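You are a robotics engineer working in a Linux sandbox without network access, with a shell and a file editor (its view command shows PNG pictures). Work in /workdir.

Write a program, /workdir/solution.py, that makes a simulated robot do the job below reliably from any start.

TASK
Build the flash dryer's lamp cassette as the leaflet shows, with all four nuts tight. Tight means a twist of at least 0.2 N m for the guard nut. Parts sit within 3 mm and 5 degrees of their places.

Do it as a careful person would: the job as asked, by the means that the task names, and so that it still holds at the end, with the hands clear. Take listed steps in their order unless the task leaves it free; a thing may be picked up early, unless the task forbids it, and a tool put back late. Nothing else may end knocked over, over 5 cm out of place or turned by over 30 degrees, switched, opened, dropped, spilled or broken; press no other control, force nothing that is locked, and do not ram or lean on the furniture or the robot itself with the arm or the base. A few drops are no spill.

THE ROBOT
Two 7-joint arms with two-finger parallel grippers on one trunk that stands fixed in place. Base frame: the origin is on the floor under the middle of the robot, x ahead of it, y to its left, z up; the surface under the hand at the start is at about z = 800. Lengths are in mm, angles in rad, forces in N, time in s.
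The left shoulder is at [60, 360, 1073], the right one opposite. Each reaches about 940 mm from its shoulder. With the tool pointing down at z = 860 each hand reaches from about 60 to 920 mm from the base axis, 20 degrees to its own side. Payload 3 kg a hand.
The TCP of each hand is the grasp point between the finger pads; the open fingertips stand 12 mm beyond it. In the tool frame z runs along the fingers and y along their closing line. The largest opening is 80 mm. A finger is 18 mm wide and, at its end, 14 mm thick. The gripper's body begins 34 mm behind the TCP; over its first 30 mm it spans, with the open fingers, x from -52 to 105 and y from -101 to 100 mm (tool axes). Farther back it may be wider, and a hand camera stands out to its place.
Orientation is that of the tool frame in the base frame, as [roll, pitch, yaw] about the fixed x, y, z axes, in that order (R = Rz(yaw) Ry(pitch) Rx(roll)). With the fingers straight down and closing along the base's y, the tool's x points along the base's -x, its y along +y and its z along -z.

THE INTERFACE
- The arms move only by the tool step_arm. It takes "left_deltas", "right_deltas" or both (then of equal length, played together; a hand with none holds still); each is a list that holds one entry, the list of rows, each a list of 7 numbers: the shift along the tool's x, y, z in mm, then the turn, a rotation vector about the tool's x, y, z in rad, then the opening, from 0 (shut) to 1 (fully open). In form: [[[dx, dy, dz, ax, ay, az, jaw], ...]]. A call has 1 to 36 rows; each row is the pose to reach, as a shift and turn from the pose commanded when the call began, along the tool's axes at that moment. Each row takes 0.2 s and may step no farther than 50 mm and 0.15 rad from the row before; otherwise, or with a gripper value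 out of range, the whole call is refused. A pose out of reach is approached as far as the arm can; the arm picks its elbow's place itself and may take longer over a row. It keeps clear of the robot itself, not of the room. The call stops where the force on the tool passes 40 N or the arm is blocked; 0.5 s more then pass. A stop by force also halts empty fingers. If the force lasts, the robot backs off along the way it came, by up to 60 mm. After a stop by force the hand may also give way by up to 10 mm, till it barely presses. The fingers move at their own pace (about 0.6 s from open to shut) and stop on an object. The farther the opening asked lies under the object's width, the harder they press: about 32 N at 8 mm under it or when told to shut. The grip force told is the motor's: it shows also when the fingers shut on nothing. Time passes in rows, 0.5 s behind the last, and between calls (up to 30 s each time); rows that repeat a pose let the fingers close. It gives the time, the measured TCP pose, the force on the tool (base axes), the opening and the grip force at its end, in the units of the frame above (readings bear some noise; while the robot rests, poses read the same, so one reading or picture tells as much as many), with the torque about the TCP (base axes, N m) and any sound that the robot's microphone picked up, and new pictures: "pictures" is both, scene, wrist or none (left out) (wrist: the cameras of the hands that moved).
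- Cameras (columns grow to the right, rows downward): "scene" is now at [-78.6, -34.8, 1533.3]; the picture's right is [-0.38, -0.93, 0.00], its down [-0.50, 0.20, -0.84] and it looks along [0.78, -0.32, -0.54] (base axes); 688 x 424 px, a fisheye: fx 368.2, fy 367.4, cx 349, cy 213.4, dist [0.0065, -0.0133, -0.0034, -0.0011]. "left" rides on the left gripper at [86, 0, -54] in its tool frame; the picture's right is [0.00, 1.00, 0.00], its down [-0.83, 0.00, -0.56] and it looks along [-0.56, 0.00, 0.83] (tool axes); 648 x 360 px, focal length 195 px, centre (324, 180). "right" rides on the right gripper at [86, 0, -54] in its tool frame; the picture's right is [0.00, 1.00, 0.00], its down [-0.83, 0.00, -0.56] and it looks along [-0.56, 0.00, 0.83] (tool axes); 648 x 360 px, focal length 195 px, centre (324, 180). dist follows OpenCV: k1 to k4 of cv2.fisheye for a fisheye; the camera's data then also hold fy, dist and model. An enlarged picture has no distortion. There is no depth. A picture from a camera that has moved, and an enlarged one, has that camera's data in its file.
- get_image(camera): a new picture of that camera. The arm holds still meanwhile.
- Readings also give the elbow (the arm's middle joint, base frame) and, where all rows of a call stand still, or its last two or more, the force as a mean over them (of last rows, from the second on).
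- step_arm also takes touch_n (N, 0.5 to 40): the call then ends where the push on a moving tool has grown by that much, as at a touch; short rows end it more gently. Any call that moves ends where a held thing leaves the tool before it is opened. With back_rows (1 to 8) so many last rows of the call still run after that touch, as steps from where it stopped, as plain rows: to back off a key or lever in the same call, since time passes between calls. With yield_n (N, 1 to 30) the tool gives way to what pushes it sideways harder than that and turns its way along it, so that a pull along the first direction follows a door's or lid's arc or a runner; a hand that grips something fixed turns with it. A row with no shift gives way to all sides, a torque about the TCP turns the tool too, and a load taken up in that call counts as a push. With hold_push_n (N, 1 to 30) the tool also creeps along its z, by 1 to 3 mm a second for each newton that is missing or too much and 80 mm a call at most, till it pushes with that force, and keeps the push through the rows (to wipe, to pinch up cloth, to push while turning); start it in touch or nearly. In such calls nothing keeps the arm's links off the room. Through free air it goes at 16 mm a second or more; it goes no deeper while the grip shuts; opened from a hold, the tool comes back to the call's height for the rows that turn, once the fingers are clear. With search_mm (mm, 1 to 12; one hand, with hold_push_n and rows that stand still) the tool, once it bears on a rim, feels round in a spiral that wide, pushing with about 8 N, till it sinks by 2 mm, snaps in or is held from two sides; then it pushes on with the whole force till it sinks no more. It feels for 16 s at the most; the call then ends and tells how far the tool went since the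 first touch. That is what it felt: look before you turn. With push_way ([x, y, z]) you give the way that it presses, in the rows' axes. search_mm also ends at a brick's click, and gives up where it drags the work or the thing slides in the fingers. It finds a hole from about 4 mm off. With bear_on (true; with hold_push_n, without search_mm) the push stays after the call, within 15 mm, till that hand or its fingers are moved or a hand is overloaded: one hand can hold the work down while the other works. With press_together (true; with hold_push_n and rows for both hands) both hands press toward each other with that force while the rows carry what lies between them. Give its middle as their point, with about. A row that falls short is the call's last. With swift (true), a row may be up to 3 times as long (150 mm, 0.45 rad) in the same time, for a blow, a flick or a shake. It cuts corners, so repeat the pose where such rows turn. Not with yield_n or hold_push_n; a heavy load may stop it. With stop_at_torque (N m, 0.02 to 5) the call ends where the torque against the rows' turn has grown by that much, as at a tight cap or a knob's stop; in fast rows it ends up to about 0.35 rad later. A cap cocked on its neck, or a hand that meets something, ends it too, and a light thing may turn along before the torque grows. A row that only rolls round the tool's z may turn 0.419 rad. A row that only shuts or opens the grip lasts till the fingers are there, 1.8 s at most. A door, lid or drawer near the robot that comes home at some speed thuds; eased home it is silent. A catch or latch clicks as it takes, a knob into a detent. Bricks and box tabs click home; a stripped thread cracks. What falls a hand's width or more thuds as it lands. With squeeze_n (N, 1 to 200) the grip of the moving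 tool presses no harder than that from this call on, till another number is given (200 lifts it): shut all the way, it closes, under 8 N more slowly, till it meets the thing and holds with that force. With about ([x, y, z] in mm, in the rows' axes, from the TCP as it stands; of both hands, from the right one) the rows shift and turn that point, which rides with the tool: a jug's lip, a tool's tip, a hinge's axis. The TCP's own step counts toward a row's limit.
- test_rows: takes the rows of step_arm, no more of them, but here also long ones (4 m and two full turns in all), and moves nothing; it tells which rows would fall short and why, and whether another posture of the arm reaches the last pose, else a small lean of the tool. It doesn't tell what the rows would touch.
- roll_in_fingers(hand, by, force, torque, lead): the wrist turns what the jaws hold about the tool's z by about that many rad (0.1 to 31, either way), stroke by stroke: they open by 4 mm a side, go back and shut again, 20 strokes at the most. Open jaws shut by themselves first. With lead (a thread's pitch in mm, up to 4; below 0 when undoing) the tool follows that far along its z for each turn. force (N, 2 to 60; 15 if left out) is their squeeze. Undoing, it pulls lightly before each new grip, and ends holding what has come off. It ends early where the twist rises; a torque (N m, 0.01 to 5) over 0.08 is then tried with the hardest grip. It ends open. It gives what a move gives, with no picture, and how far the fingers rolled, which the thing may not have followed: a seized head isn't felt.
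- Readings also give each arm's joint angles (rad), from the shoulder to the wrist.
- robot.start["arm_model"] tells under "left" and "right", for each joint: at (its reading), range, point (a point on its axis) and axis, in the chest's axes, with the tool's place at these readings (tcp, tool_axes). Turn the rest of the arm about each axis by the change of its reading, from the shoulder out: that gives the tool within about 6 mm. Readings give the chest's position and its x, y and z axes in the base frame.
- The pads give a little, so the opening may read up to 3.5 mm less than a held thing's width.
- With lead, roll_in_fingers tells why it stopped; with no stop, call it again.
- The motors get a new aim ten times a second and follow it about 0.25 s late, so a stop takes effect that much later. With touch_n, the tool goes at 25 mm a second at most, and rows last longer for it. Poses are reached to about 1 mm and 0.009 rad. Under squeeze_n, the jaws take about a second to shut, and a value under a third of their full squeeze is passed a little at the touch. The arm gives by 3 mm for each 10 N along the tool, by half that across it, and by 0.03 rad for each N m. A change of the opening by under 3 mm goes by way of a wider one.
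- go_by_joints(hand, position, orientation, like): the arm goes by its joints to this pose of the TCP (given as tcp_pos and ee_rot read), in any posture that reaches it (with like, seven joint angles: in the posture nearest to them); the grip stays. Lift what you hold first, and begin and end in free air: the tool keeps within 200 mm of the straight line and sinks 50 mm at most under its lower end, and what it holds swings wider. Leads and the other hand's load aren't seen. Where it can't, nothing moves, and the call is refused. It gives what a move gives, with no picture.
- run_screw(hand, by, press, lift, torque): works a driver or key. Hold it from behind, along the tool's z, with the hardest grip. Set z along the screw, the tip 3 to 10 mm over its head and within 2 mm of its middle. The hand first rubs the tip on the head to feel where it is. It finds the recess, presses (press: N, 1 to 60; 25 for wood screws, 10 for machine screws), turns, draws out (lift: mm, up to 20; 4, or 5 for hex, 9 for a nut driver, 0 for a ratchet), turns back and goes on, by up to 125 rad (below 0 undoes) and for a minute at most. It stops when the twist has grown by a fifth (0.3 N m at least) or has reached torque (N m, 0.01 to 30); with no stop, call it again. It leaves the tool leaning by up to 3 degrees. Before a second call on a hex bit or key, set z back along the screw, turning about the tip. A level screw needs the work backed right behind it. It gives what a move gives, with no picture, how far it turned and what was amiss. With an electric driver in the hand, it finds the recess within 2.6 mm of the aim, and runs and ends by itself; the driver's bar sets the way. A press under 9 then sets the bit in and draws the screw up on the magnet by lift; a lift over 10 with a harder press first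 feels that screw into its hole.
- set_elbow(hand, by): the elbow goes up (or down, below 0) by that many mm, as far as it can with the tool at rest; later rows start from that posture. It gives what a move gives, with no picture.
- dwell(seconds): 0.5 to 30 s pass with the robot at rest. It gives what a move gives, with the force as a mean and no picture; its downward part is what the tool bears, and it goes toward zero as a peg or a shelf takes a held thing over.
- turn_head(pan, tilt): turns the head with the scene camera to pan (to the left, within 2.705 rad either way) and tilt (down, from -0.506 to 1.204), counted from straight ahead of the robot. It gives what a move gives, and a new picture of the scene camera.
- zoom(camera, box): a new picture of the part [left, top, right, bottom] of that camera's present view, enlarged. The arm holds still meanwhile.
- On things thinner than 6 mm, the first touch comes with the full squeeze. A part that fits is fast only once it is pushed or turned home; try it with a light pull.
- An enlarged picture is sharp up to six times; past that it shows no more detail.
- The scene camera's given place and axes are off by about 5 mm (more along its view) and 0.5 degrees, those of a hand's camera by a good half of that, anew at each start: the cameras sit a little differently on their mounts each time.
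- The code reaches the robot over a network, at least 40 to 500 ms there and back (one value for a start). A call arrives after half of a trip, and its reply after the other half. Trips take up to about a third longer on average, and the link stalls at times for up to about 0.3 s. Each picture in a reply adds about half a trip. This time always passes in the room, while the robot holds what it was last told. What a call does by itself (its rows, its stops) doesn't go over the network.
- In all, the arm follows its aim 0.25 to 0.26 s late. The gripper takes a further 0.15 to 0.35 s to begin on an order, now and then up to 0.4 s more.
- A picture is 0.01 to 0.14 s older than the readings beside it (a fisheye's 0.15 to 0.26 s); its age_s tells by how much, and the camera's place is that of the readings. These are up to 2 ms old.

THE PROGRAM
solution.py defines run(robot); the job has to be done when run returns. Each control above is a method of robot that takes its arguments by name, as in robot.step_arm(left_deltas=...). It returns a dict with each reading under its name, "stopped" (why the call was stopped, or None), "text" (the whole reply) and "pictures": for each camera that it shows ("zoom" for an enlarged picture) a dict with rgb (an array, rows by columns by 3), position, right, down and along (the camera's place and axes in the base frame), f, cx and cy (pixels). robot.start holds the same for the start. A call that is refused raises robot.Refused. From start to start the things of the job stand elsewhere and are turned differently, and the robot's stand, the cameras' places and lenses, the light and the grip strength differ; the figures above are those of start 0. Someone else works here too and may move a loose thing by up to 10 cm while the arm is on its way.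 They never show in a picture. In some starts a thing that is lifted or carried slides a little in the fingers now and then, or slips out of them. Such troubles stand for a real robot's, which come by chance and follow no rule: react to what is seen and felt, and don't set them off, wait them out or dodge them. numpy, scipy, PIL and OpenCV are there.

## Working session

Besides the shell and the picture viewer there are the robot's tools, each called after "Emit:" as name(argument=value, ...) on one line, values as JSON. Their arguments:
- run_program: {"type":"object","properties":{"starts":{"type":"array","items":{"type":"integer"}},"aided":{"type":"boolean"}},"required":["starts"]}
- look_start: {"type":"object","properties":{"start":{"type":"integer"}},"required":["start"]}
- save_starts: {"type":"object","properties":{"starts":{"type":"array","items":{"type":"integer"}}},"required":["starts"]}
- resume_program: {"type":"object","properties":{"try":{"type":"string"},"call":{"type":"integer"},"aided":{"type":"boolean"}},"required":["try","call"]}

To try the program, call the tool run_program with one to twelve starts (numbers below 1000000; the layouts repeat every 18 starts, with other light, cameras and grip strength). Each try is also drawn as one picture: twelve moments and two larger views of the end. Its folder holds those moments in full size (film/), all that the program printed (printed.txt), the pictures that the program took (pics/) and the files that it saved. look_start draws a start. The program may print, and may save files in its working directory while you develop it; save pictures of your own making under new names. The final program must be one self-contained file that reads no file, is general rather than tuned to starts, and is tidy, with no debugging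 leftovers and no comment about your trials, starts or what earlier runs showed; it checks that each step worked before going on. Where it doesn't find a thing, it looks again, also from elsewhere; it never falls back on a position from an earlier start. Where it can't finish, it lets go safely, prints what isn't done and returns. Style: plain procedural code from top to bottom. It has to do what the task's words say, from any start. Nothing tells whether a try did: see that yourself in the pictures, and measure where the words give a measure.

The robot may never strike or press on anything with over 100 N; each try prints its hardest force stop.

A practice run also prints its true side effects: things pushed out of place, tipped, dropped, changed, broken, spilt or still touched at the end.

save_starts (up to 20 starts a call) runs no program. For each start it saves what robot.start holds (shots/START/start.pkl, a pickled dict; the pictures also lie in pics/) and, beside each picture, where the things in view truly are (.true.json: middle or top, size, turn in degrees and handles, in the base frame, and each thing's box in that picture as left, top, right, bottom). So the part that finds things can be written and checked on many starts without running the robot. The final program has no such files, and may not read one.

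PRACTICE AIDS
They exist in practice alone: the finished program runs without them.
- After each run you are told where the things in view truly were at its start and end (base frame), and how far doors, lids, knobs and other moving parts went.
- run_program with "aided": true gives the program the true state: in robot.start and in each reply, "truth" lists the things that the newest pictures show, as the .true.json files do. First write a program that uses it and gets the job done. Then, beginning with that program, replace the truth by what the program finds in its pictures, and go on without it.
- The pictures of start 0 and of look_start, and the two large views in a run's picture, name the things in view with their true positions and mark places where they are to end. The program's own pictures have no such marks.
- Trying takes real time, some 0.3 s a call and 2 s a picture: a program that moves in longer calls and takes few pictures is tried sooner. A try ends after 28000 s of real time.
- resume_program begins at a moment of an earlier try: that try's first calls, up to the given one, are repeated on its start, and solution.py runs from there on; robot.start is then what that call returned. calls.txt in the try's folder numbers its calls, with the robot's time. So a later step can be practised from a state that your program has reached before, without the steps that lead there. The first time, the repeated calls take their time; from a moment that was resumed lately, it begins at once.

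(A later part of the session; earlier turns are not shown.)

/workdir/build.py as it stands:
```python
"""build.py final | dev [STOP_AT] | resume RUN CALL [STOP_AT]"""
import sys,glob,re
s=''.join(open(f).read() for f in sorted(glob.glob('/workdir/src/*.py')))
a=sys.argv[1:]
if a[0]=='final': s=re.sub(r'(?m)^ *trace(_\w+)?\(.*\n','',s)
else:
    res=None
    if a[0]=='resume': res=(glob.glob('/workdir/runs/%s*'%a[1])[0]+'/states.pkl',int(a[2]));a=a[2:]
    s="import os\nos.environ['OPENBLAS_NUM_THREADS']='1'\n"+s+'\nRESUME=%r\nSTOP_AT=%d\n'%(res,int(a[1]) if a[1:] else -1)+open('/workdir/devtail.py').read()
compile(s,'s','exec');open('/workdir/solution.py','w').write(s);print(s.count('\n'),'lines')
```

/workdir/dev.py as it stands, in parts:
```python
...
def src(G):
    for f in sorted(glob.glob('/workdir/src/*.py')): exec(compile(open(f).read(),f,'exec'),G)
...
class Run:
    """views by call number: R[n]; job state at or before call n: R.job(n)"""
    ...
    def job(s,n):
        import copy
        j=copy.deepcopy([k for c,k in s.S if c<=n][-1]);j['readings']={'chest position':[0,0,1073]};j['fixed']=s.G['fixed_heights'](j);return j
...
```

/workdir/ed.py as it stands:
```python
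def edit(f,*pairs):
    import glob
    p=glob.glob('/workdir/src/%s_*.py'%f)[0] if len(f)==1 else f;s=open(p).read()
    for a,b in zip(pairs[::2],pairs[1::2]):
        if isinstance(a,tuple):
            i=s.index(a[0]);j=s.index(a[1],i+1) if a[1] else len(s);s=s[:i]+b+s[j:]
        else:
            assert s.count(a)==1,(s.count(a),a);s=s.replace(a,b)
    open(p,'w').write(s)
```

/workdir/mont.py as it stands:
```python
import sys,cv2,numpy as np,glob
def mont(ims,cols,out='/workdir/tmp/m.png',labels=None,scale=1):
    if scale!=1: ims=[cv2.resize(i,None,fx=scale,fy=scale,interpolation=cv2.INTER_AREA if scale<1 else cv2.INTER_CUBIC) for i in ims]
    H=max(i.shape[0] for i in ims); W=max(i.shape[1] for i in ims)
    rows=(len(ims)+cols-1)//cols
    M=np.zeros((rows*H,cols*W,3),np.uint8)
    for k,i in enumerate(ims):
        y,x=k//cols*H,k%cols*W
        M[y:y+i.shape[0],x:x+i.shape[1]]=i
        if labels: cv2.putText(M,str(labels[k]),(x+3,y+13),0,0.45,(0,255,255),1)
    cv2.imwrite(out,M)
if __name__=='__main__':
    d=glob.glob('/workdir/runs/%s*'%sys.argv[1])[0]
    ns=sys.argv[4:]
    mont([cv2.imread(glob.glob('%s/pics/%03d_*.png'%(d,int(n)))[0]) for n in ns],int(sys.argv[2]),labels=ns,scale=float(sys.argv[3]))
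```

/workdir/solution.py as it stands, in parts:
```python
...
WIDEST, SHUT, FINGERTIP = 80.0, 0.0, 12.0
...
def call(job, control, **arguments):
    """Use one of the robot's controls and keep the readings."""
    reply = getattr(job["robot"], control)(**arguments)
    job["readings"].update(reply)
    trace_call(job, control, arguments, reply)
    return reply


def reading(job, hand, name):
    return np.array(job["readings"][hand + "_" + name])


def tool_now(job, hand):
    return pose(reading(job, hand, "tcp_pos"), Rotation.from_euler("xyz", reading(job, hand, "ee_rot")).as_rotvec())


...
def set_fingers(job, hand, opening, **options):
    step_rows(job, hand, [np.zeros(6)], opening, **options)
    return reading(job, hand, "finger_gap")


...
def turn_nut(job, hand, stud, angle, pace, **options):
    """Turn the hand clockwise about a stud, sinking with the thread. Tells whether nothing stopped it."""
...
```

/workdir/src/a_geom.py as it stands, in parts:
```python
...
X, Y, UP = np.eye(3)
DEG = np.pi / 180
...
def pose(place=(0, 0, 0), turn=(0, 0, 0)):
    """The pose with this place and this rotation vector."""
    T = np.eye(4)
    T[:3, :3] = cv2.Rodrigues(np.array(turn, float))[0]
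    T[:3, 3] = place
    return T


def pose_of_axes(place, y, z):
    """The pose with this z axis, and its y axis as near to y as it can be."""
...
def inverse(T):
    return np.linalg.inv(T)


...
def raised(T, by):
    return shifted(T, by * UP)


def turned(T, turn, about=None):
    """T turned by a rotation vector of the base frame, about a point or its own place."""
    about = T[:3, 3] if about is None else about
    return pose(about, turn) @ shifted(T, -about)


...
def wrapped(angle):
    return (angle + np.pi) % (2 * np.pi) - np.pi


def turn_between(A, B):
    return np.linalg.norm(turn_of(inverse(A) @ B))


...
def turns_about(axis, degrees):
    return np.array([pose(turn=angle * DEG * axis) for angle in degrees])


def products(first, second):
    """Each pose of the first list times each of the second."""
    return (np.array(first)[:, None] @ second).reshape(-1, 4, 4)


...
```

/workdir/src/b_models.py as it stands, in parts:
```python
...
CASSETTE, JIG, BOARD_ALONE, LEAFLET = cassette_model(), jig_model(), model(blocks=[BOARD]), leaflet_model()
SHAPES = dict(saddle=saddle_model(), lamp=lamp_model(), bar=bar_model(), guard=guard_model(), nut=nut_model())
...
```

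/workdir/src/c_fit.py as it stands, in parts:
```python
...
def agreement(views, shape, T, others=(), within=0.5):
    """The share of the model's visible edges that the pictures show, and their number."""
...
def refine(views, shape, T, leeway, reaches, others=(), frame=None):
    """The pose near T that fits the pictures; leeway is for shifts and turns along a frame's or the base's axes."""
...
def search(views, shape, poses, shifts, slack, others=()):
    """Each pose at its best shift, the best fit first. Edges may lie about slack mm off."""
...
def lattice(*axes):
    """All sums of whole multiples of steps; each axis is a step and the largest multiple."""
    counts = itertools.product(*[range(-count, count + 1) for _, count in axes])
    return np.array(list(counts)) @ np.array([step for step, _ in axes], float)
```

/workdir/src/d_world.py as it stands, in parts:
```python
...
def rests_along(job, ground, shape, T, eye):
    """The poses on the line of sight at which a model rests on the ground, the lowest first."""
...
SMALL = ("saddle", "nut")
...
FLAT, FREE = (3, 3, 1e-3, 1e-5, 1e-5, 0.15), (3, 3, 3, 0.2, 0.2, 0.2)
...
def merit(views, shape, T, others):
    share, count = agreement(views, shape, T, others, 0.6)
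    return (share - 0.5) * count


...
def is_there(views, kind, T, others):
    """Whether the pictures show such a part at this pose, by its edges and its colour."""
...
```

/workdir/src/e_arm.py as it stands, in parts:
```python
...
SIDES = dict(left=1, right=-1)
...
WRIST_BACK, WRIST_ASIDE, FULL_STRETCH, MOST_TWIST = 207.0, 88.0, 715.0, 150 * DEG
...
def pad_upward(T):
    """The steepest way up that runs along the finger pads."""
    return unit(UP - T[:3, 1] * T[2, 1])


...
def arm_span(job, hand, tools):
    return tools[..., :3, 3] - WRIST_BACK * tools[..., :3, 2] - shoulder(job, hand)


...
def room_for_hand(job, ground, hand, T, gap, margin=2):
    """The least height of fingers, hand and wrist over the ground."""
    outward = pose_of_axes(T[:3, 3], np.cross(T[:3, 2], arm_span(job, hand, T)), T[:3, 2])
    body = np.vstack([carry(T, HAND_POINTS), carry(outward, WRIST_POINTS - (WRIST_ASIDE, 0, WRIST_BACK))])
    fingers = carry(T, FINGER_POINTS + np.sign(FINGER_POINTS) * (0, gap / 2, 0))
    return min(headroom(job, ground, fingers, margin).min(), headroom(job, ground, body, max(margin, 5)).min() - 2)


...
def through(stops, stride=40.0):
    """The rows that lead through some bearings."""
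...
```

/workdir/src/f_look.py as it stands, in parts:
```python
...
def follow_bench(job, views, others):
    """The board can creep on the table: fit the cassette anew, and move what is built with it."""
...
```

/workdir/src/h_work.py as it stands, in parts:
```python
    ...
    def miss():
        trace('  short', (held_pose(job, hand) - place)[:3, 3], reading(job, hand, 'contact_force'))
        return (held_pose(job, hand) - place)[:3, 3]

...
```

View /workdir/tmp/m.png

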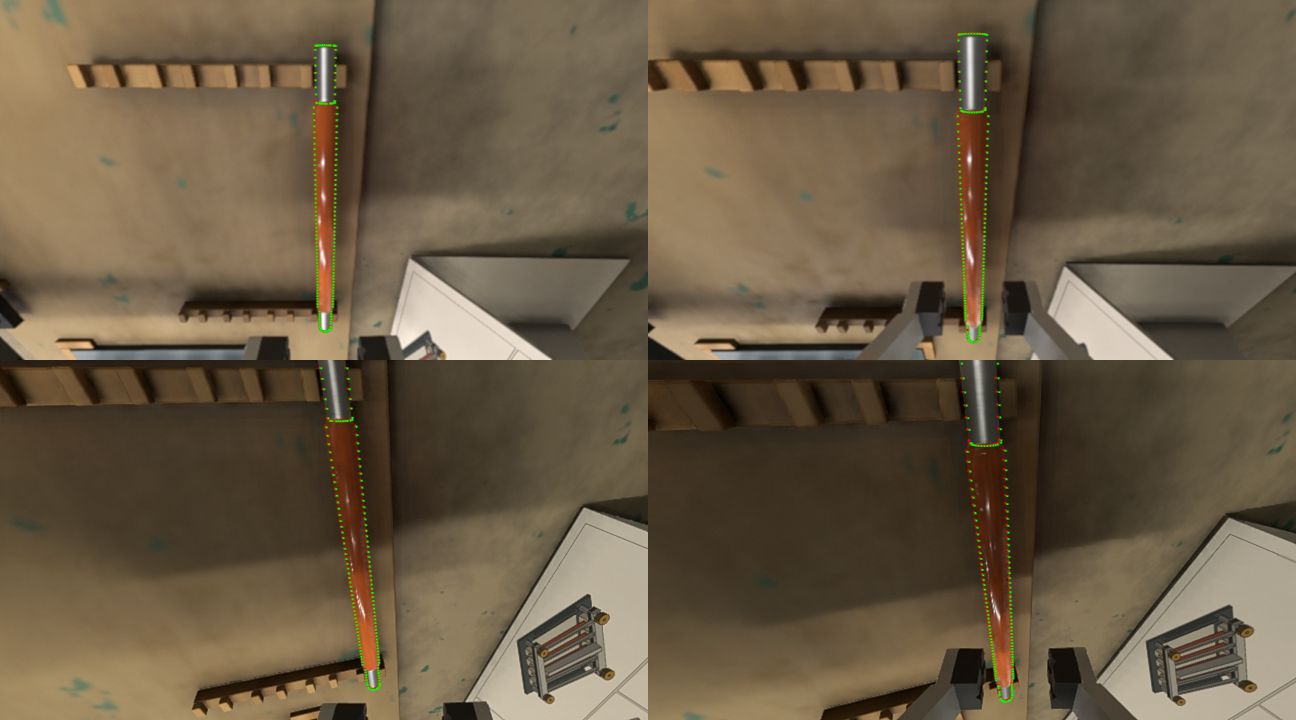

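```bash
cd /workdir && python3 - <<'E'
from ed import edit
edit('d','''    poses = [P @ pose(turn=(roll * DEG, 0, 0)) for P in rests_along(job, ground, shape, T, eye)
             for roll in ((0, 90) if kind == "bar" else (0,))]
    poses = [turned(P, k * DEG * UP) for P in poses for k in range(-3, 4)]
''','''    poses = [P for k in range(-3, 4) for P in rests_along(job, ground, shape, turned(T, k * DEG * UP), eye)]
    poses = products([T, *poses], turns_about(X, (0, 90) if kind == "bar" else (0,)))
''','found[:3], FLAT, others','found[:5], FLAT, others')
E
cat > t23.py <<'E'
from dev import *
import re,sys,os
src(globals());G=globals();tr=trace
def trace(*a):pass
for d in sorted(glob.glob('runs/01[67]_*'))[int(sys.argv[1])::2]:
    try:R=Run(G,d[5:])
    except Exception as e: continue
    last=None
    for l in open(d+'/log.txt'):
        if ' PLAN ' in l: kind=l.split()[4];last=None
        m=re.match(r'(\d+) \d+ +grip <(\S+) (\S+) (\S+) y(\S+) t(\S+)>',l)
        if not m or int(m[1]) not in R.V: continue
        n=int(m[1]);p=[float(m[i]) for i in (2,3,4)];yaw,t=float(m[5]),float(m[6])
        views=[R[n-1],R[n]];tool=views[-1]['tool'];shape=SHAPES[kind];job=R.job(n)
        others=[(CASSETTE,job['bench'])]
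        frame=pose_of_axes(tool[:3,3],tool[:3,1],pad_upward(tool))
        fit=lambda s:refine(views,shape,s,(2,.5,2,.01,.03,.01),(2,1.5,1,.6),others,frame)
        if last is None:
            c=[tool@pose(p,s*t*DEG*Y)@pose(turn=(90 if 45<abs(yaw)<135 else 0)*DEG*UP) for s in(1,-1)]
            T0=max(c,key=lambda T:merit(views,shape,fit(T),others)+30*T[2,2]*100*(kind!='x')*(t>140))
        else: T0=tool@last
        A=fit(T0);sh=lattice((frame[:3,0],12),(frame[:3,2],8))
        B=fit(search(views,shape,[T0],sh,1,others)[0])
        C=fit(search(views,shape,[turned(T0,k*(4 if kind in SMALL else 1.5)*DEG*tool[:3,1],tool[:3,3]) for k in range(-6,7)],sh,1,others)[0])
        ag=[agreement(views,shape,T,others,.6) for T in(A,B,C)]
        k=int(np.argmax([a[0]-b for a,b in zip(ag,(0,.04,.12))]));last=inverse(tool)@(A,B,C)[k]
        if k or ag[0][0]<.75: tr(d[5:],n,kind,k,*[(*((T-T0)[:3,3]@frame[:3,:3])[::2],turn_between(T,T0)/DEG,*a) for T,a in zip((A,B,C),ag)])
E
export OPENBLAS_NUM_THREADS=1; python3 t23.py 0 > tmp/a.txt & python3 t23.py 1 > tmp/b.txt; wait; cat tmp/a.txt tmp/b.txt | head -60
```

```text
016_start0 219 saddle 1 (0.63 -0.05 0.17 0.69 46) (2.16 -0.08 0.08 0.74 33) (-4.04 3.37 19.91 0.52 73)
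016_start0 268 saddle 1 (0.50 -0.59 0.22 0.37 74) (-2.31 -1.16 0.39 0.90 86) (-4.59 -2.42 11.28 0.68 111)
016_start11 186 saddle 2 (2.13 -0.66 0.21 0.72 153) (4.64 -1.46 0.24 0.77 134) (1.65 -0.21 6.75 0.94 116)
016_start3 173 saddle 1 (3.10 -0.76 2.02 0.57 102) (4.28 1.13 1.97 0.73 99) (4.33 0.90 3.00 0.74 113)
016_start3 176 saddle 0 (-0.87 -0.19 0.67 0.71 45) (0.46 -0.30 0.28 0.60 45) (2.29 -3.15 24.00 0.54 30)
017_start0 154 saddle 1 (0.53 0.37 2.62 0.61 180) (-0.50 -2.15 2.03 0.94 176) (-0.37 -2.33 2.55 0.94 180)
017_start0 180 saddle 0 (0.64 -0.16 0.03 0.67 58) (4.55 4.48 0.11 0.58 29) (3.11 1.69 24.07 0.73 34)
017_start0 426 guard 0 (-0.47 0.59 0.22 0.69 502) (-0.15 -2.73 0.27 0.64 521) (-0.15 -2.73 0.27 0.64 521)
017_start0 429 guard 0 (-0.03 -0.00 0.37 0.70 494) (0.34 -3.36 0.17 0.69 540) (0.34 -3.36 0.17 0.69 540)
017_start2 136 saddle 1 (-0.59 0.23 1.44 0.84 123) (-0.41 0.11 0.11 0.91 142) (-0.41 0.11 0.11 0.91 142)
017_start2 439 guard 0 (-0.51 0.12 0.21 0.70 509) (-0.14 -3.14 0.13 0.67 534) (-0.14 -3.13 0.13 0.68 531)
017_start2 442 guard 0 (-0.03 0.07 0.11 0.70 514) (0.34 -3.28 0.07 0.67 532) (0.34 -3.28 0.07 0.67 532)
017_start2 470 nut 0 (0.03 -0.02 0.18 0.75 148) (0.03 -0.02 0.18 0.75 148) (3.36 -0.97 2.28 0.65 150)
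017_start4 209 saddle 1 (1.56 -0.60 1.62 0.52 185) (-4.38 -0.28 0.77 0.91 148) (-4.38 -0.28 0.77 0.91 148)
016_start6 388 guard 0 (-0.50 -0.17 0.15 0.64 481) (-0.18 -3.47 0.21 0.60 504) (-0.15 -3.45 0.18 0.60 505)
016_start6 391 guard 0 (0.00 0.01 0.03 0.64 481) (0.32 -3.20 0.14 0.60 502) (0.44 -0.45 5.16 0.50 509)
016_start6 444 nut 0 (0.33 -0.41 0.55 0.72 129) (0.70 -0.67 0.69 0.76 130) (0.33 -0.41 0.55 0.72 129)
017_start16 220 saddle 0 (-1.43 -0.52 1.02 0.49 222) (-1.40 -0.61 1.65 0.49 218) (2.14 4.98 23.08 0.56 194)
017_start16 351 lamp 1 (1.11 -0.25 0.20 0.57 144) (3.17 -3.23 0.78 0.68 134) (7.17 -2.63 1.10 0.66 151)
017_start16 366 lamp 1 (-0.09 -0.10 0.46 0.71 178) (6.32 -1.44 0.62 0.80 212) (6.88 -2.40 0.89 0.74 219)
017_start16 443 guard 1 (0.51 0.67 0.62 0.50 572) (-0.25 -6.75 0.25 0.66 624) (-0.25 -6.75 0.25 0.66 624)
017_start16 446 guard 0 (-0.01 -0.05 0.05 0.67 623) (-0.01 -0.05 0.05 0.67 623) (-0.01 -0.05 0.05 0.67 623)
017_start16 517 nut 0 (0.83 -0.72 0.22 0.72 138) (1.49 -1.12 0.04 0.72 138) (1.49 -1.12 0.04 0.72 138)
017_start16 520 nut 0 (0.42 -0.29 0.12 0.74 138) (1.19 -0.81 0.14 0.77 138) (1.19 -0.81 0.14 0.77 138)
```

```bash
cd /workdir && python3 - <<'E'
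from ed import edit
edit('f',('    pitches = [turned','def follow_bench'),'''    others = [(CASSETTE, job["bench"])]
    pitches = [turned(T, k * (4 if kind in SMALL else 1.5) * DEG * tool[:3, 1], tool[:3, 3]) for k in range(-6, 7)]
    shifts = lattice((frame[:3, 0], 12), (frame[:3, 2], 8))
    slid, tipped = (search(views, shape, poses, shifts, 1, others)[0] for poses in ([T], pitches))
    fits = []
    for start, doubt in ((T, 0), (slid, 0.05), (tipped, 0.15)):
        T = refine(views, shape, start, (2, 0.5, 2, 0.01, 0.03, 0.01), (2, 1.5, 1, 0.6), others, frame)
        share, count = agreement(views, shape, T, others, 0.6)
        fits.append((share * count / (count + 15) - doubt, T))
    T = max(fits, key=lambda fit: fit[0])[1]
    trace('  grip', inverse(part['grip']), '->', inverse(tool) @ T, [fit[0] for fit in fits])
    if is_there(views, kind, T, others):
        part["grip"] = inverse(T) @ tool
    follow_bench(job, views, [(shape, T)])


''')
edit('e','WRIST_BACK, WRIST_ASIDE, FULL_STRETCH, MOST_TWIST = 207.0, 88.0, 715.0, 150 * DEG',
'UPPER_ARM, FOREARM, WRIST_ASIDE, WRIST_BACK = 326.6, 392.8, 88.0, 207.0\nFULL_STRETCH, MOST_TWIST, MOST_BEND = 715.0, 150 * DEG, 104 * DEG',
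('def posture','def room_for_hand'),'''def posture(job, hand, tools):
    """For tool poses: the arm's stretch, the last joint from the middle of its range, and the wrist's bend."""
    x, y, z = np.einsum("...i,...ij->j...", arm_span(job, hand, tools), tools[..., :3, :3])
    out = np.hypot(x, y) - WRIST_ASIDE
    stretch = np.hypot(out, z)
    fold = np.arccos(np.clip((FOREARM ** 2 + stretch ** 2 - UPPER_ARM ** 2) / (2 * FOREARM * stretch), -1, 1))
    return stretch, wrapped(np.arctan2(-y, -x) + SIDES[hand] * np.pi / 4), np.arctan2(z, out) + fold


def strain(job, hand, tools):
    """How awkward tool poses are for an arm; inf for those it cannot take."""
    stretch, twist, bend = posture(job, hand, tools)
    lean = np.arccos(np.clip(-tools[..., 2, 2], -1, 1))
    cost = (lean / 0.5) ** 2 + np.maximum((stretch - FULL_STRETCH) / 20 + 1, 0) ** 2 + (twist / MOST_TWIST) ** 6
    possible = (stretch < FULL_STRETCH) & (abs(twist) < MOST_TWIST) & (bend < MOST_BEND) & (lean < 51 * DEG)
    return np.where(possible, cost, np.inf)


''','''        stretch = posture(job, hand, np.array(through(stops)))[0].max()
        ways.append((stops[:, 2].mean() + retreat / 3 + 20 * max(stretch - FULL_STRETCH, 0), stops))
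''','''        stretch, _, bend = np.max(posture(job, hand, np.array(through(stops))), axis=1)
        short = max(stretch - FULL_STRETCH, WRIST_BACK * (bend - MOST_BEND), 0)
        ways.append((stops[:, 2].mean() + retreat / 3 + 20 * short, stops))
''')
edit('g','''        for spare, extra in ((14, 0), (10, 0.4), (6, 1.5)):
            if costs[k] + extra < best[0] and all(room_for_hand(job, ground, hand, tools[k], gap) > grip["room"]
                                                  for gap in (widths[k] + spare, grip["width"])):
''','''        for spare, margin, extra in ((14, 4, 0), (10, 4, 0.4), (7, 3, 1), (6, 2, 2)):
            if costs[k] + extra < best[0] and all(room_for_hand(job, ground, hand, tools[k], gap, margin) > grip["room"]
                                                  for gap in (widths[k] + spare, grip["width"])):
''')
edit('h','''raised(place, -3) @ part["grip"])
        if miss()[2] < 1.2 or''','''raised(place, -4) @ part["grip"])
        if miss()[2] < 3.8 or''','return miss()[2] < 1.2','return miss()[2] < 3.8')
E
grep -h '!' runs/017*/log.txt | grep -v "touch \|torque grew\|since the first" | cut -d' ' -f3- | sed 's/row [0-9]*/row/g' | cut -c1-140| sort | uniq -c; cat runs/011_start4/calls.txt | awk '{print $1,$2,$3,$4}' | tr '\n' ';' | cut -c1-1800; echo; cut -c1-150 runs/011_start4/printed.txt | tail -5; ls runs/011_start4; cut -c1-160 runs/011_start4/log.txt | tail -40
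```

```text
      1     ! step_arm right hand out of reach, approached as far as the arm can: row (row: joint 6 at its end (1 is at the shoulder); short by 25.0
      1     ! step_arm right hand out of reach, approached as far as the arm can: row (row: joint 6 at its end (1 is at the shoulder); short by 3.0 
      1     ! step_arm right hand out of reach, approached as far as the arm can: row (row: joint 6 at its end (1 is at the shoulder); short by 4.0 
      3     ! step_arm stopped in row (right hand): the held thing left the tool; the commanded pose is now the measured one
1 2.8 s go_by_joints;2 4.9 s step_arm;3 6.3 s step_arm;4 6.6 s get_image;5 8.8 s step_arm;6 10.3 s step_arm;7 11.8 s step_arm;8 12.1 s zoom;9 16.2 s step_arm;10 17.7 s turn_head;11 18.1 s zoom;12 22.2 s step_arm;13 23.6 s step_arm;14 23.9 s get_image;15 25.1 s step_arm;16 25.4 s zoom;17 26.7 s step_arm;18 26.9 s zoom;19 28.4 s step_arm;20 29.9 s step_arm;21 31.2 s step_arm;22 31.5 s zoom;23 35.8 s step_arm;24 36.8 s step_arm;25 38.1 s step_arm;26 41.9 s step_arm;27 42.2 s zoom;28 47.1 s step_arm;29 48.0 s step_arm;30 49.2 s step_arm;31 53.0 s step_arm;32 57.6 s step_arm;33 58.6 s step_arm;34 59.9 s step_arm;35 63.7 s step_arm;36 68.0 s step_arm;37 69.0 s step_arm;38 70.4 s step_arm;39 74.4 s step_arm;40 74.7 s zoom;41 79.3 s step_arm;42 80.3 s step_arm;43 81.7 s step_arm;44 85.5 s step_arm;45 90.1 s step_arm;46 91.1 s step_arm;47 92.4 s step_arm;48 96.2 s step_arm;49 100.8 s step_arm;50 101.7 s step_arm;51 102.9 s step_arm;52 106.7 s step_arm;53 107.0 s zoom;54 112.0 s step_arm;55 113.0 s step_arm;56 114.3 s step_arm;57 118.1 s step_arm;58 122.7 s step_arm;59 123.6 s step_arm;60 125.0 s step_arm;61 126.2 s step_arm;62 127.6 s step_arm;63 129.0 s step_arm;64 130.4 s step_arm;65 131.8 s step_arm;66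 133.1 s step_arm;67 134.5 s step_arm;68 136.7 s step_arm;69 138.0 s step_arm;70 139.4 s step_arm;71 140.8 s step_arm;72 142.2 s step_arm;73 143.5 s step_arm;74 144.9 s step_arm;75 146.3 s step_arm;76 146.6 s zoom;

calls.txt
film
film.png
log.txt
pics
printed.txt
solution.py
shut <586.2 -269.1 878.1 y24.8 t179.8> (-0.80 1.00 -0.30) (-0.02 -0.02 0.02) 25.90 37.80 92.40 -3.20 ()
turned <587.2 -269.7 877.2 y84.8 t180.0> (0.70 -4.90 -0.40) (-0.02 -0.03 -0.03) 25.90 38.00 96.20 1.77 ()
shut <587.3 -268.2 878.2 y24.6 t179.9> (1.40 -2.10 0.40) (-0.05 -0.06 -0.01) 26.10 37.80 102.90 -3.19 ()
turned <587.1 -266.1 877.6 y85.7 t180.0> (1.70 1.30 0.30) (0.06 -0.03 0.37) 25.80 38.20 106.70 1.76 ()
shut <587.0 -267.9 877.4 y24.8 t179.8> (-0.10 -1.70 -0.30) (0.00 -0.01 0.04) 26.10 38.50 114.30 -3.18 ()
turned <586.7 -268.5 876.4 y85.6 t179.8> (-4.20 -0.70 1.60) (0.01 -0.14 0.53) 26.00 37.70 118.10 1.75 ()
shut <588.1 -266.9 876.1 y24.8 t179.7> (1.50 -1.70 0.80) (-0.03 -0.01 0.01) 26.10 38.30 125.00 -3.17 ()
call step_arm 126.20 stopped in row 2 (right hand): the torque grew by the amount asked; the commanded pose is now the measured one
turned <586.6 -267.7 875.7 y24.3 t179.9> (-4.20 -4.70 2.20) (-0.02 -0.07 -0.13) 25.10 38.30 126.20 -3.17 ()
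more <587.0 -267.6 875.9 y21.4 t179.8> (-2.80 0.60 0.10) (0.04 -0.01 0.15) 24.60 37.90 127.60 -3.13 ()
more <587.0 -267.6 875.9 y18.4 t179.8> (-3.50 0.90 -0.30) (0.00 -0.04 0.21) 24.60 38.40 129.00 -3.08 ()
more <587.1 -267.6 875.9 y15.1 t179.8> (-4.60 -0.90 0.90) (0.03 -0.07 0.27) 24.60 37.90 130.40 -3.02 ()
more <587.1 -267.7 875.9 y11.5 t179.7> (-3.80 0.20 0.80) (-0.02 -0.04 0.25) 24.60 37.70 131.80 -2.96 ()
more <587.2 -267.7 875.9 y8.1 t179.6> (-3.70 -0.10 0.90) (-0.03 0.02 0.24) 24.60 37.80 133.10 -2.91 ()
more <587.8 -267.5 875.9 y5.2 t179.7> (-1.90 -1.50 0.40) (0.05 0.03 0.65) 24.60 37.60 134.50 -2.86 ()
more <587.7 -267.4 875.9 y1.6 t179.9> (-0.40 -0.40 -2.20) (-0.06 0.03 0.61) 25.10 37.90 136.70 -2.80 ()
more <587.7 -267.5 876.1 y-1.8 t179.8> (0.20 -1.00 -4.80) (0.03 0.03 0.51) 25.50 37.80 138.00 -2.75 ()
more <588.0 -267.8 876.6 y-13.8 t179.8> (-0.10 -1.30 -0.90) (0.00 0.03 0.25) 26.40 37.80 139.40 -2.56 ()
more <587.5 -267.7 876.7 y-25.3 t179.7> (1.50 0.00 0.10) (0.01 0.00 0.09) 26.00 38.60 140.80 -2.37 ()
more <587.2 -267.9 876.7 y-37.4 t180.0> (3.50 -0.20 -0.70) (-0.04 0.01 -0.05) 24.50 38.40 142.20 -2.17 ()
more <586.7 -267.4 876.6 y-47.4 t179.9> (-0.90 -2.60 1.10) (-0.01 -0.05 0.52) 25.50 38.00 143.50 -2.00 ()
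more <586.6 -267.0 876.7 y-59.4 t179.8> (-0.60 -2.00 0.20) (0.02 0.01 0.19) 26.10 38.70 144.90 -1.81 ()
more <586.7 -266.8 876.7 y-71.3 t179.8> (-2.60 -2.70 -0.10) (-0.02 0.08 0.05) 25.70 38.50 146.30 -1.61 ()
ger_gap: 80.2
left_gripper_force: 0.1
left_joint angles: [-0.04, -0.464, -0.62, 2.431, -0.295, 1.121, -0.476]
left_elbow: [-23.0, 403.3, 1384.2]
right_tcp_pos: [585.7, -266.7, 876.5]
right_ee_rot: [3.138, -0.002, -1.244]
right_contact_force: [-2.6, -2.7, -0.1]
right_mean force: [-3.45, -3.29, 0.2]
right_wrist_torque: [-0.02, 0.08, 0.05]
right_finger_gap: 25.7
right_gripper_force: 38.5
right_joint angles: [-0.164, 0.284, 0.332, 2.278, -0.166, 0.604, -1.606]
right_elbow: [228.0, -360.2, 1352.3]
right joints allow a turn about the tool's z of: [3.84, -2.618]
chest position: [-0.0, 0.0, 1073.1]
chest axes: [[1.0, 0.0, 0.0], [0.0, 1.0, 0.0001], [0.0, -0.0001, 1.0]]
head pan, tilt: [-0.302, 0.602]
```

```bash
cd /workdir && python3 build.py dev && cat >> solution.py <<'E'

def run(robot):
    job = {"robot": robot, "readings": dict(robot.start), "openings": {h: WIDEST for h in SIDES}}
    h='right'
    def log(s):
        n=[t for t in job['readings'].get('truth') or [] if 'nut' in t['name'] and t['centre'][2]>850]
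        trace(s, np.degrees(reading(job,h,'joint angles')[6]), reading(job,h,'tcp_pos')[2], reading(job,h,'contact_force'), reading(job,h,'wrist_torque')[2], reading(job,h,'finger_gap'), [(t['centre'][2],t.get('yaw')) for t in n])
    st=tool_now(job,h)[:3,3]
    set_fingers(job,h,36); turn_nut(job,h,st,-4.9,0.4); set_fingers(job,h,SHUT); turn_nut(job,h,st,3.0,0.4,pictures='wrist'); log('fast')
    set_fingers(job,h,36); turn_nut(job,h,st,-2.36,0.4); set_fingers(job,h,SHUT,pictures='wrist'); log('shut')
    for k in range(60):
        turn_nut(job,h,st,0.06,0.031,pictures='wrist' if k%3==0 else 'none'); log('more')
        if reading(job,h,'wrist_torque')[2]>0.42: break
    call(job,'dwell',seconds=2);log('dwell')
    set_fingers(job,h,36,pictures='wrist');log('open')
    set_fingers(job,h,SHUT,pictures='wrist');log('shut')
    for k in range(16):
        turn_nut(job,h,st,-0.025,0.031,pictures='wrist' if k%3==0 else 'none'); log('back')
    for k in range(22):
        turn_nut(job,h,st,0.025,0.031,pictures='wrist' if k%3==0 else 'none'); log('more')
    turn_nut(job,h,st,-2,0.2,pictures='wrist'); log('undone')
    set_fingers(job,h,36)
    r=call(job,'roll_in_fingers',hand=h,by=6,torque=0.35,lead=1)
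    set_fingers(job,h,36,pictures='wrist');log('rolled')
E
```

```text
1910 lines
```

Emit:
resume_program(try="011_start4", call=52, aided=true)

```text
start 4: the program ran to its end; ended at 194 s after 55 calls; force stops 0; side effects: none; picture: runs/018_start4/film.png
truly, at the start (base frame, mm): lamp saddle middle [602.0, -35.0, 824.0], turned -177.0 degrees; lamp saddle middle [905.0, 91.0, 812.0], turned -59.0 degrees; lamp saddle middle [871.0, 171.0, 812.0], turned 150.0 degrees; lamp saddle middle [627.0, 103.0, 824.0], turned 40.0 degrees; lamp saddle middle [502.0, 191.0, 818.0], turned 123.0 degrees; lamp saddle middle [536.0, -179.0, 824.0], turned 179.0 degrees; lamp saddle middle [705.0, 78.0, 824.0], turned -123.0 degrees; lamp saddle middle [670.0, 34.0, 824.0], turned -155.0 degrees; quartz lamp middle [652.0, 236.0, 807.0], turned 3.0 degrees; quartz lamp middle [754.0, 80.0, 829.0], turned -90.0 degrees; quartz lamp middle [792.0, 80.0, 829.0], turned -90.0 degrees; quartz lamp middle [867.0, -98.0, 806.0], turned 91.0 degrees; keeper bar middle [547.0, 80.0, 825.0], turned -90.0 degrees; keeper bar middle [547.0, -440.0, 825.0], turned -90.0 degrees; lamp guard middle [745.0, -440.0, 822.0], turned -90.0 degrees; guard nut middle [583.0, -438.0, 820.0], turned -1.0 degrees
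truly, at the end (base frame, mm): lamp saddle middle [601.0, -35.0, 824.0], turned -177.0 degrees; lamp saddle middle [905.0, 91.0, 812.0], turned -59.0 degrees; lamp saddle middle [871.0, 171.0, 812.0], turned 150.0 degrees; lamp saddle middle [626.0, 103.0, 824.0], turned 40.0 degrees; lamp saddle middle [501.0, 191.0, 818.0], turned 123.0 degrees; lamp saddle middle [535.0, -179.0, 824.0], turned 179.0 degrees; lamp saddle middle [704.0, 78.0, 824.0], turned -123.0 degrees; lamp saddle middle [669.0, 34.0, 824.0], turned -155.0 degrees; quartz lamp middle [652.0, 236.0, 807.0], turned 3.0 degrees; quartz lamp middle [753.0, 80.0, 829.0], turned -90.0 degrees; quartz lamp middle [791.0, 80.0, 829.0], turned -90.0 degrees; quartz lamp middle [867.0, -98.0, 806.0], turned 91.0 degrees; keeper bar middle [546.0, 80.0, 825.0], turned -90.0 degrees; keeper bar middle [546.0, -440.0, 825.0], turned -90.0 degrees; lamp guard middle [744.0, -440.0, 822.0], turned -90.0 degrees; guard nut middle [585.0, -268.0, 870.0], turned -16.0 degrees
```

```bash
cd /workdir; d=$(ls -dt runs/* | head -1); echo $d; cut -d' ' -f3- $d/log.txt | cut -c1-260
```

```text
runs/018_start4
fast -2.18 878 (-2.00 0.60 0.30) -0.10 25.40 ((870 -16.00))
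shut -131 878 (0.60 1.10 0.30) 0.00 25.40 ((870 -15.00))
more -127 878 (-0.10 -0.10 -0.70) -0.05 25.10 ((870 -15.00))
more -125 878 (-2.20 1.40 0.10) 0.24 24.60 ((870 -16.00))
more -122 878 (-0.40 2.60 -0.20) 0.75 24.60 ((870 -16.00))
dwell -122 878 (1.90 2.40 0.00) 0.78 24.60 ((870 -16.00))
open -121 878 (0.60 0.00 0.20) 0.06 35.70 ((870 -16.00))
shut -121 878 (1.30 1.10 1.10) 0.02 25.00 ((870 -16.00))
back -122 878 (0.70 -0.20 0.90) 0.05 24.60 ((870 -16.00))
back -123 878 (0.90 2.40 0.10) -0.25 24.60 ((870 -16.00))
back -125 878 (1.60 3.20 0.00) -0.28 24.60 ((870 -15.00))
back -126 878 (3.20 0.80 -0.60) -0.23 24.60 ((870 -13.00))
back -128 878 (0.70 1.10 -2.30) -0.25 24.60 ((870 -12.00))
back -129 878 (3.20 -0.70 -3.10) -0.30 24.60 ((870 -11.00))
back -131 878 (3.00 0.10 -1.80) -0.31 24.60 ((870 -9.00))
back -132 878 (3.90 -0.40 -1.60) -0.26 24.60 ((870 -8.00))
back -133 878 (0.00 -0.20 -1.90) -0.24 24.60 ((870 -6.00))
back -134 878 (-1.10 -3.30 -2.90) -0.22 24.60 ((870 -5.00))
back -136 878 (-0.40 -0.50 -1.70) -0.22 24.60 ((870 -3.00))
back -137 878 (0.50 0.00 -3.60) -0.19 24.60 ((870 -2.00))
back -139 878 (2.90 0.30 -3.90) -0.21 24.60 ((870 0.00))
back -140 878 (0.20 0.40 -3.50) -0.13 24.60 ((870 1.00))
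back -142 878 (-0.10 -0.10 -3.80) -0.13 24.60 ((870 3.00))
back -143 878 (2.50 -0.30 -4.60) -0.15 24.60 ((870 4.00))
more -142 878 (3.10 -1.20 -5.10) 0.12 24.60 ((870 3.00))
more -141 878 (-0.30 1.30 -3.20) 0.15 24.60 ((870 2.00))
more -140 878 (0.80 0.70 -3.70) 0.10 24.60 ((870 0.00))
more -138 878 (3.70 -0.90 -1.80) 0.20 24.60 ((870 -1.00))
more -137 878 (0.40 -1.50 -0.80) 0.13 24.60 ((870 -2.00))
more -135 878 (0.00 -1.10 -2.40) 0.19 24.60 ((870 -4.00))
more -134 878 (0.70 0.40 -2.90) 0.23 24.60 ((870 -5.00))
more -133 878 (-1.10 0.10 -1.80) 0.25 24.60 ((870 -7.00))
more -131 878 (0.30 1.20 -3.80) 0.17 24.60 ((870 -8.00))
more -130 878 (0.30 2.00 -3.40) 0.31 24.60 ((870 -9.00))
more -129 878 (1.20 3.60 -3.60) 0.24 24.60 ((870 -11.00))
more -128 878 (-0.70 2.90 -2.60) 0.30 24.60 ((870 -12.00))
more -126 878 (-0.80 0.30 -2.50) 0.27 24.60 ((870 -14.00))
more -125 878 (-0.10 -0.20 -2.30) 0.28 24.60 ((870 -15.00))
more -124 878 (-1.00 -0.60 -1.00) 0.51 24.60 ((870 -16.00))
more -123 878 (0.50 0.10 -3.80) 0.72 24.60 ((870 -16.00))
more -121 878 (-1.00 -2.70 -0.70) 0.63 25.00 ((870 -16.00))
more -120 878 (-0.50 0.10 -1.10) 0.66 25.10 ((870 -16.00))
more -118 878 (0.60 0.20 -2.80) 0.57 25.50 ((870 -16.00))
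more -117 878 (-0.30 -0.40 -3.20) 0.55 25.60 ((870 -16.00))
more -115 878 (-0.30 -0.30 -0.70) 0.51 25.70 ((870 -16.00))
more -114 878 (-0.90 -1.30 -1.00) 0.51 25.80 ((870 -16.00))
undone -209 878 (2.20 0.40 -0.90) 0.00 24.70 ((871 88.00))
    ! roll_in_fingers fingers rolled: 1.536 strokes: 3 stopped: the twist at the wrist rose to the torque asked for
rolled -117 878 (-0.90 0.20 0.30) 0.01 50.20 ((870 -16.00))
```

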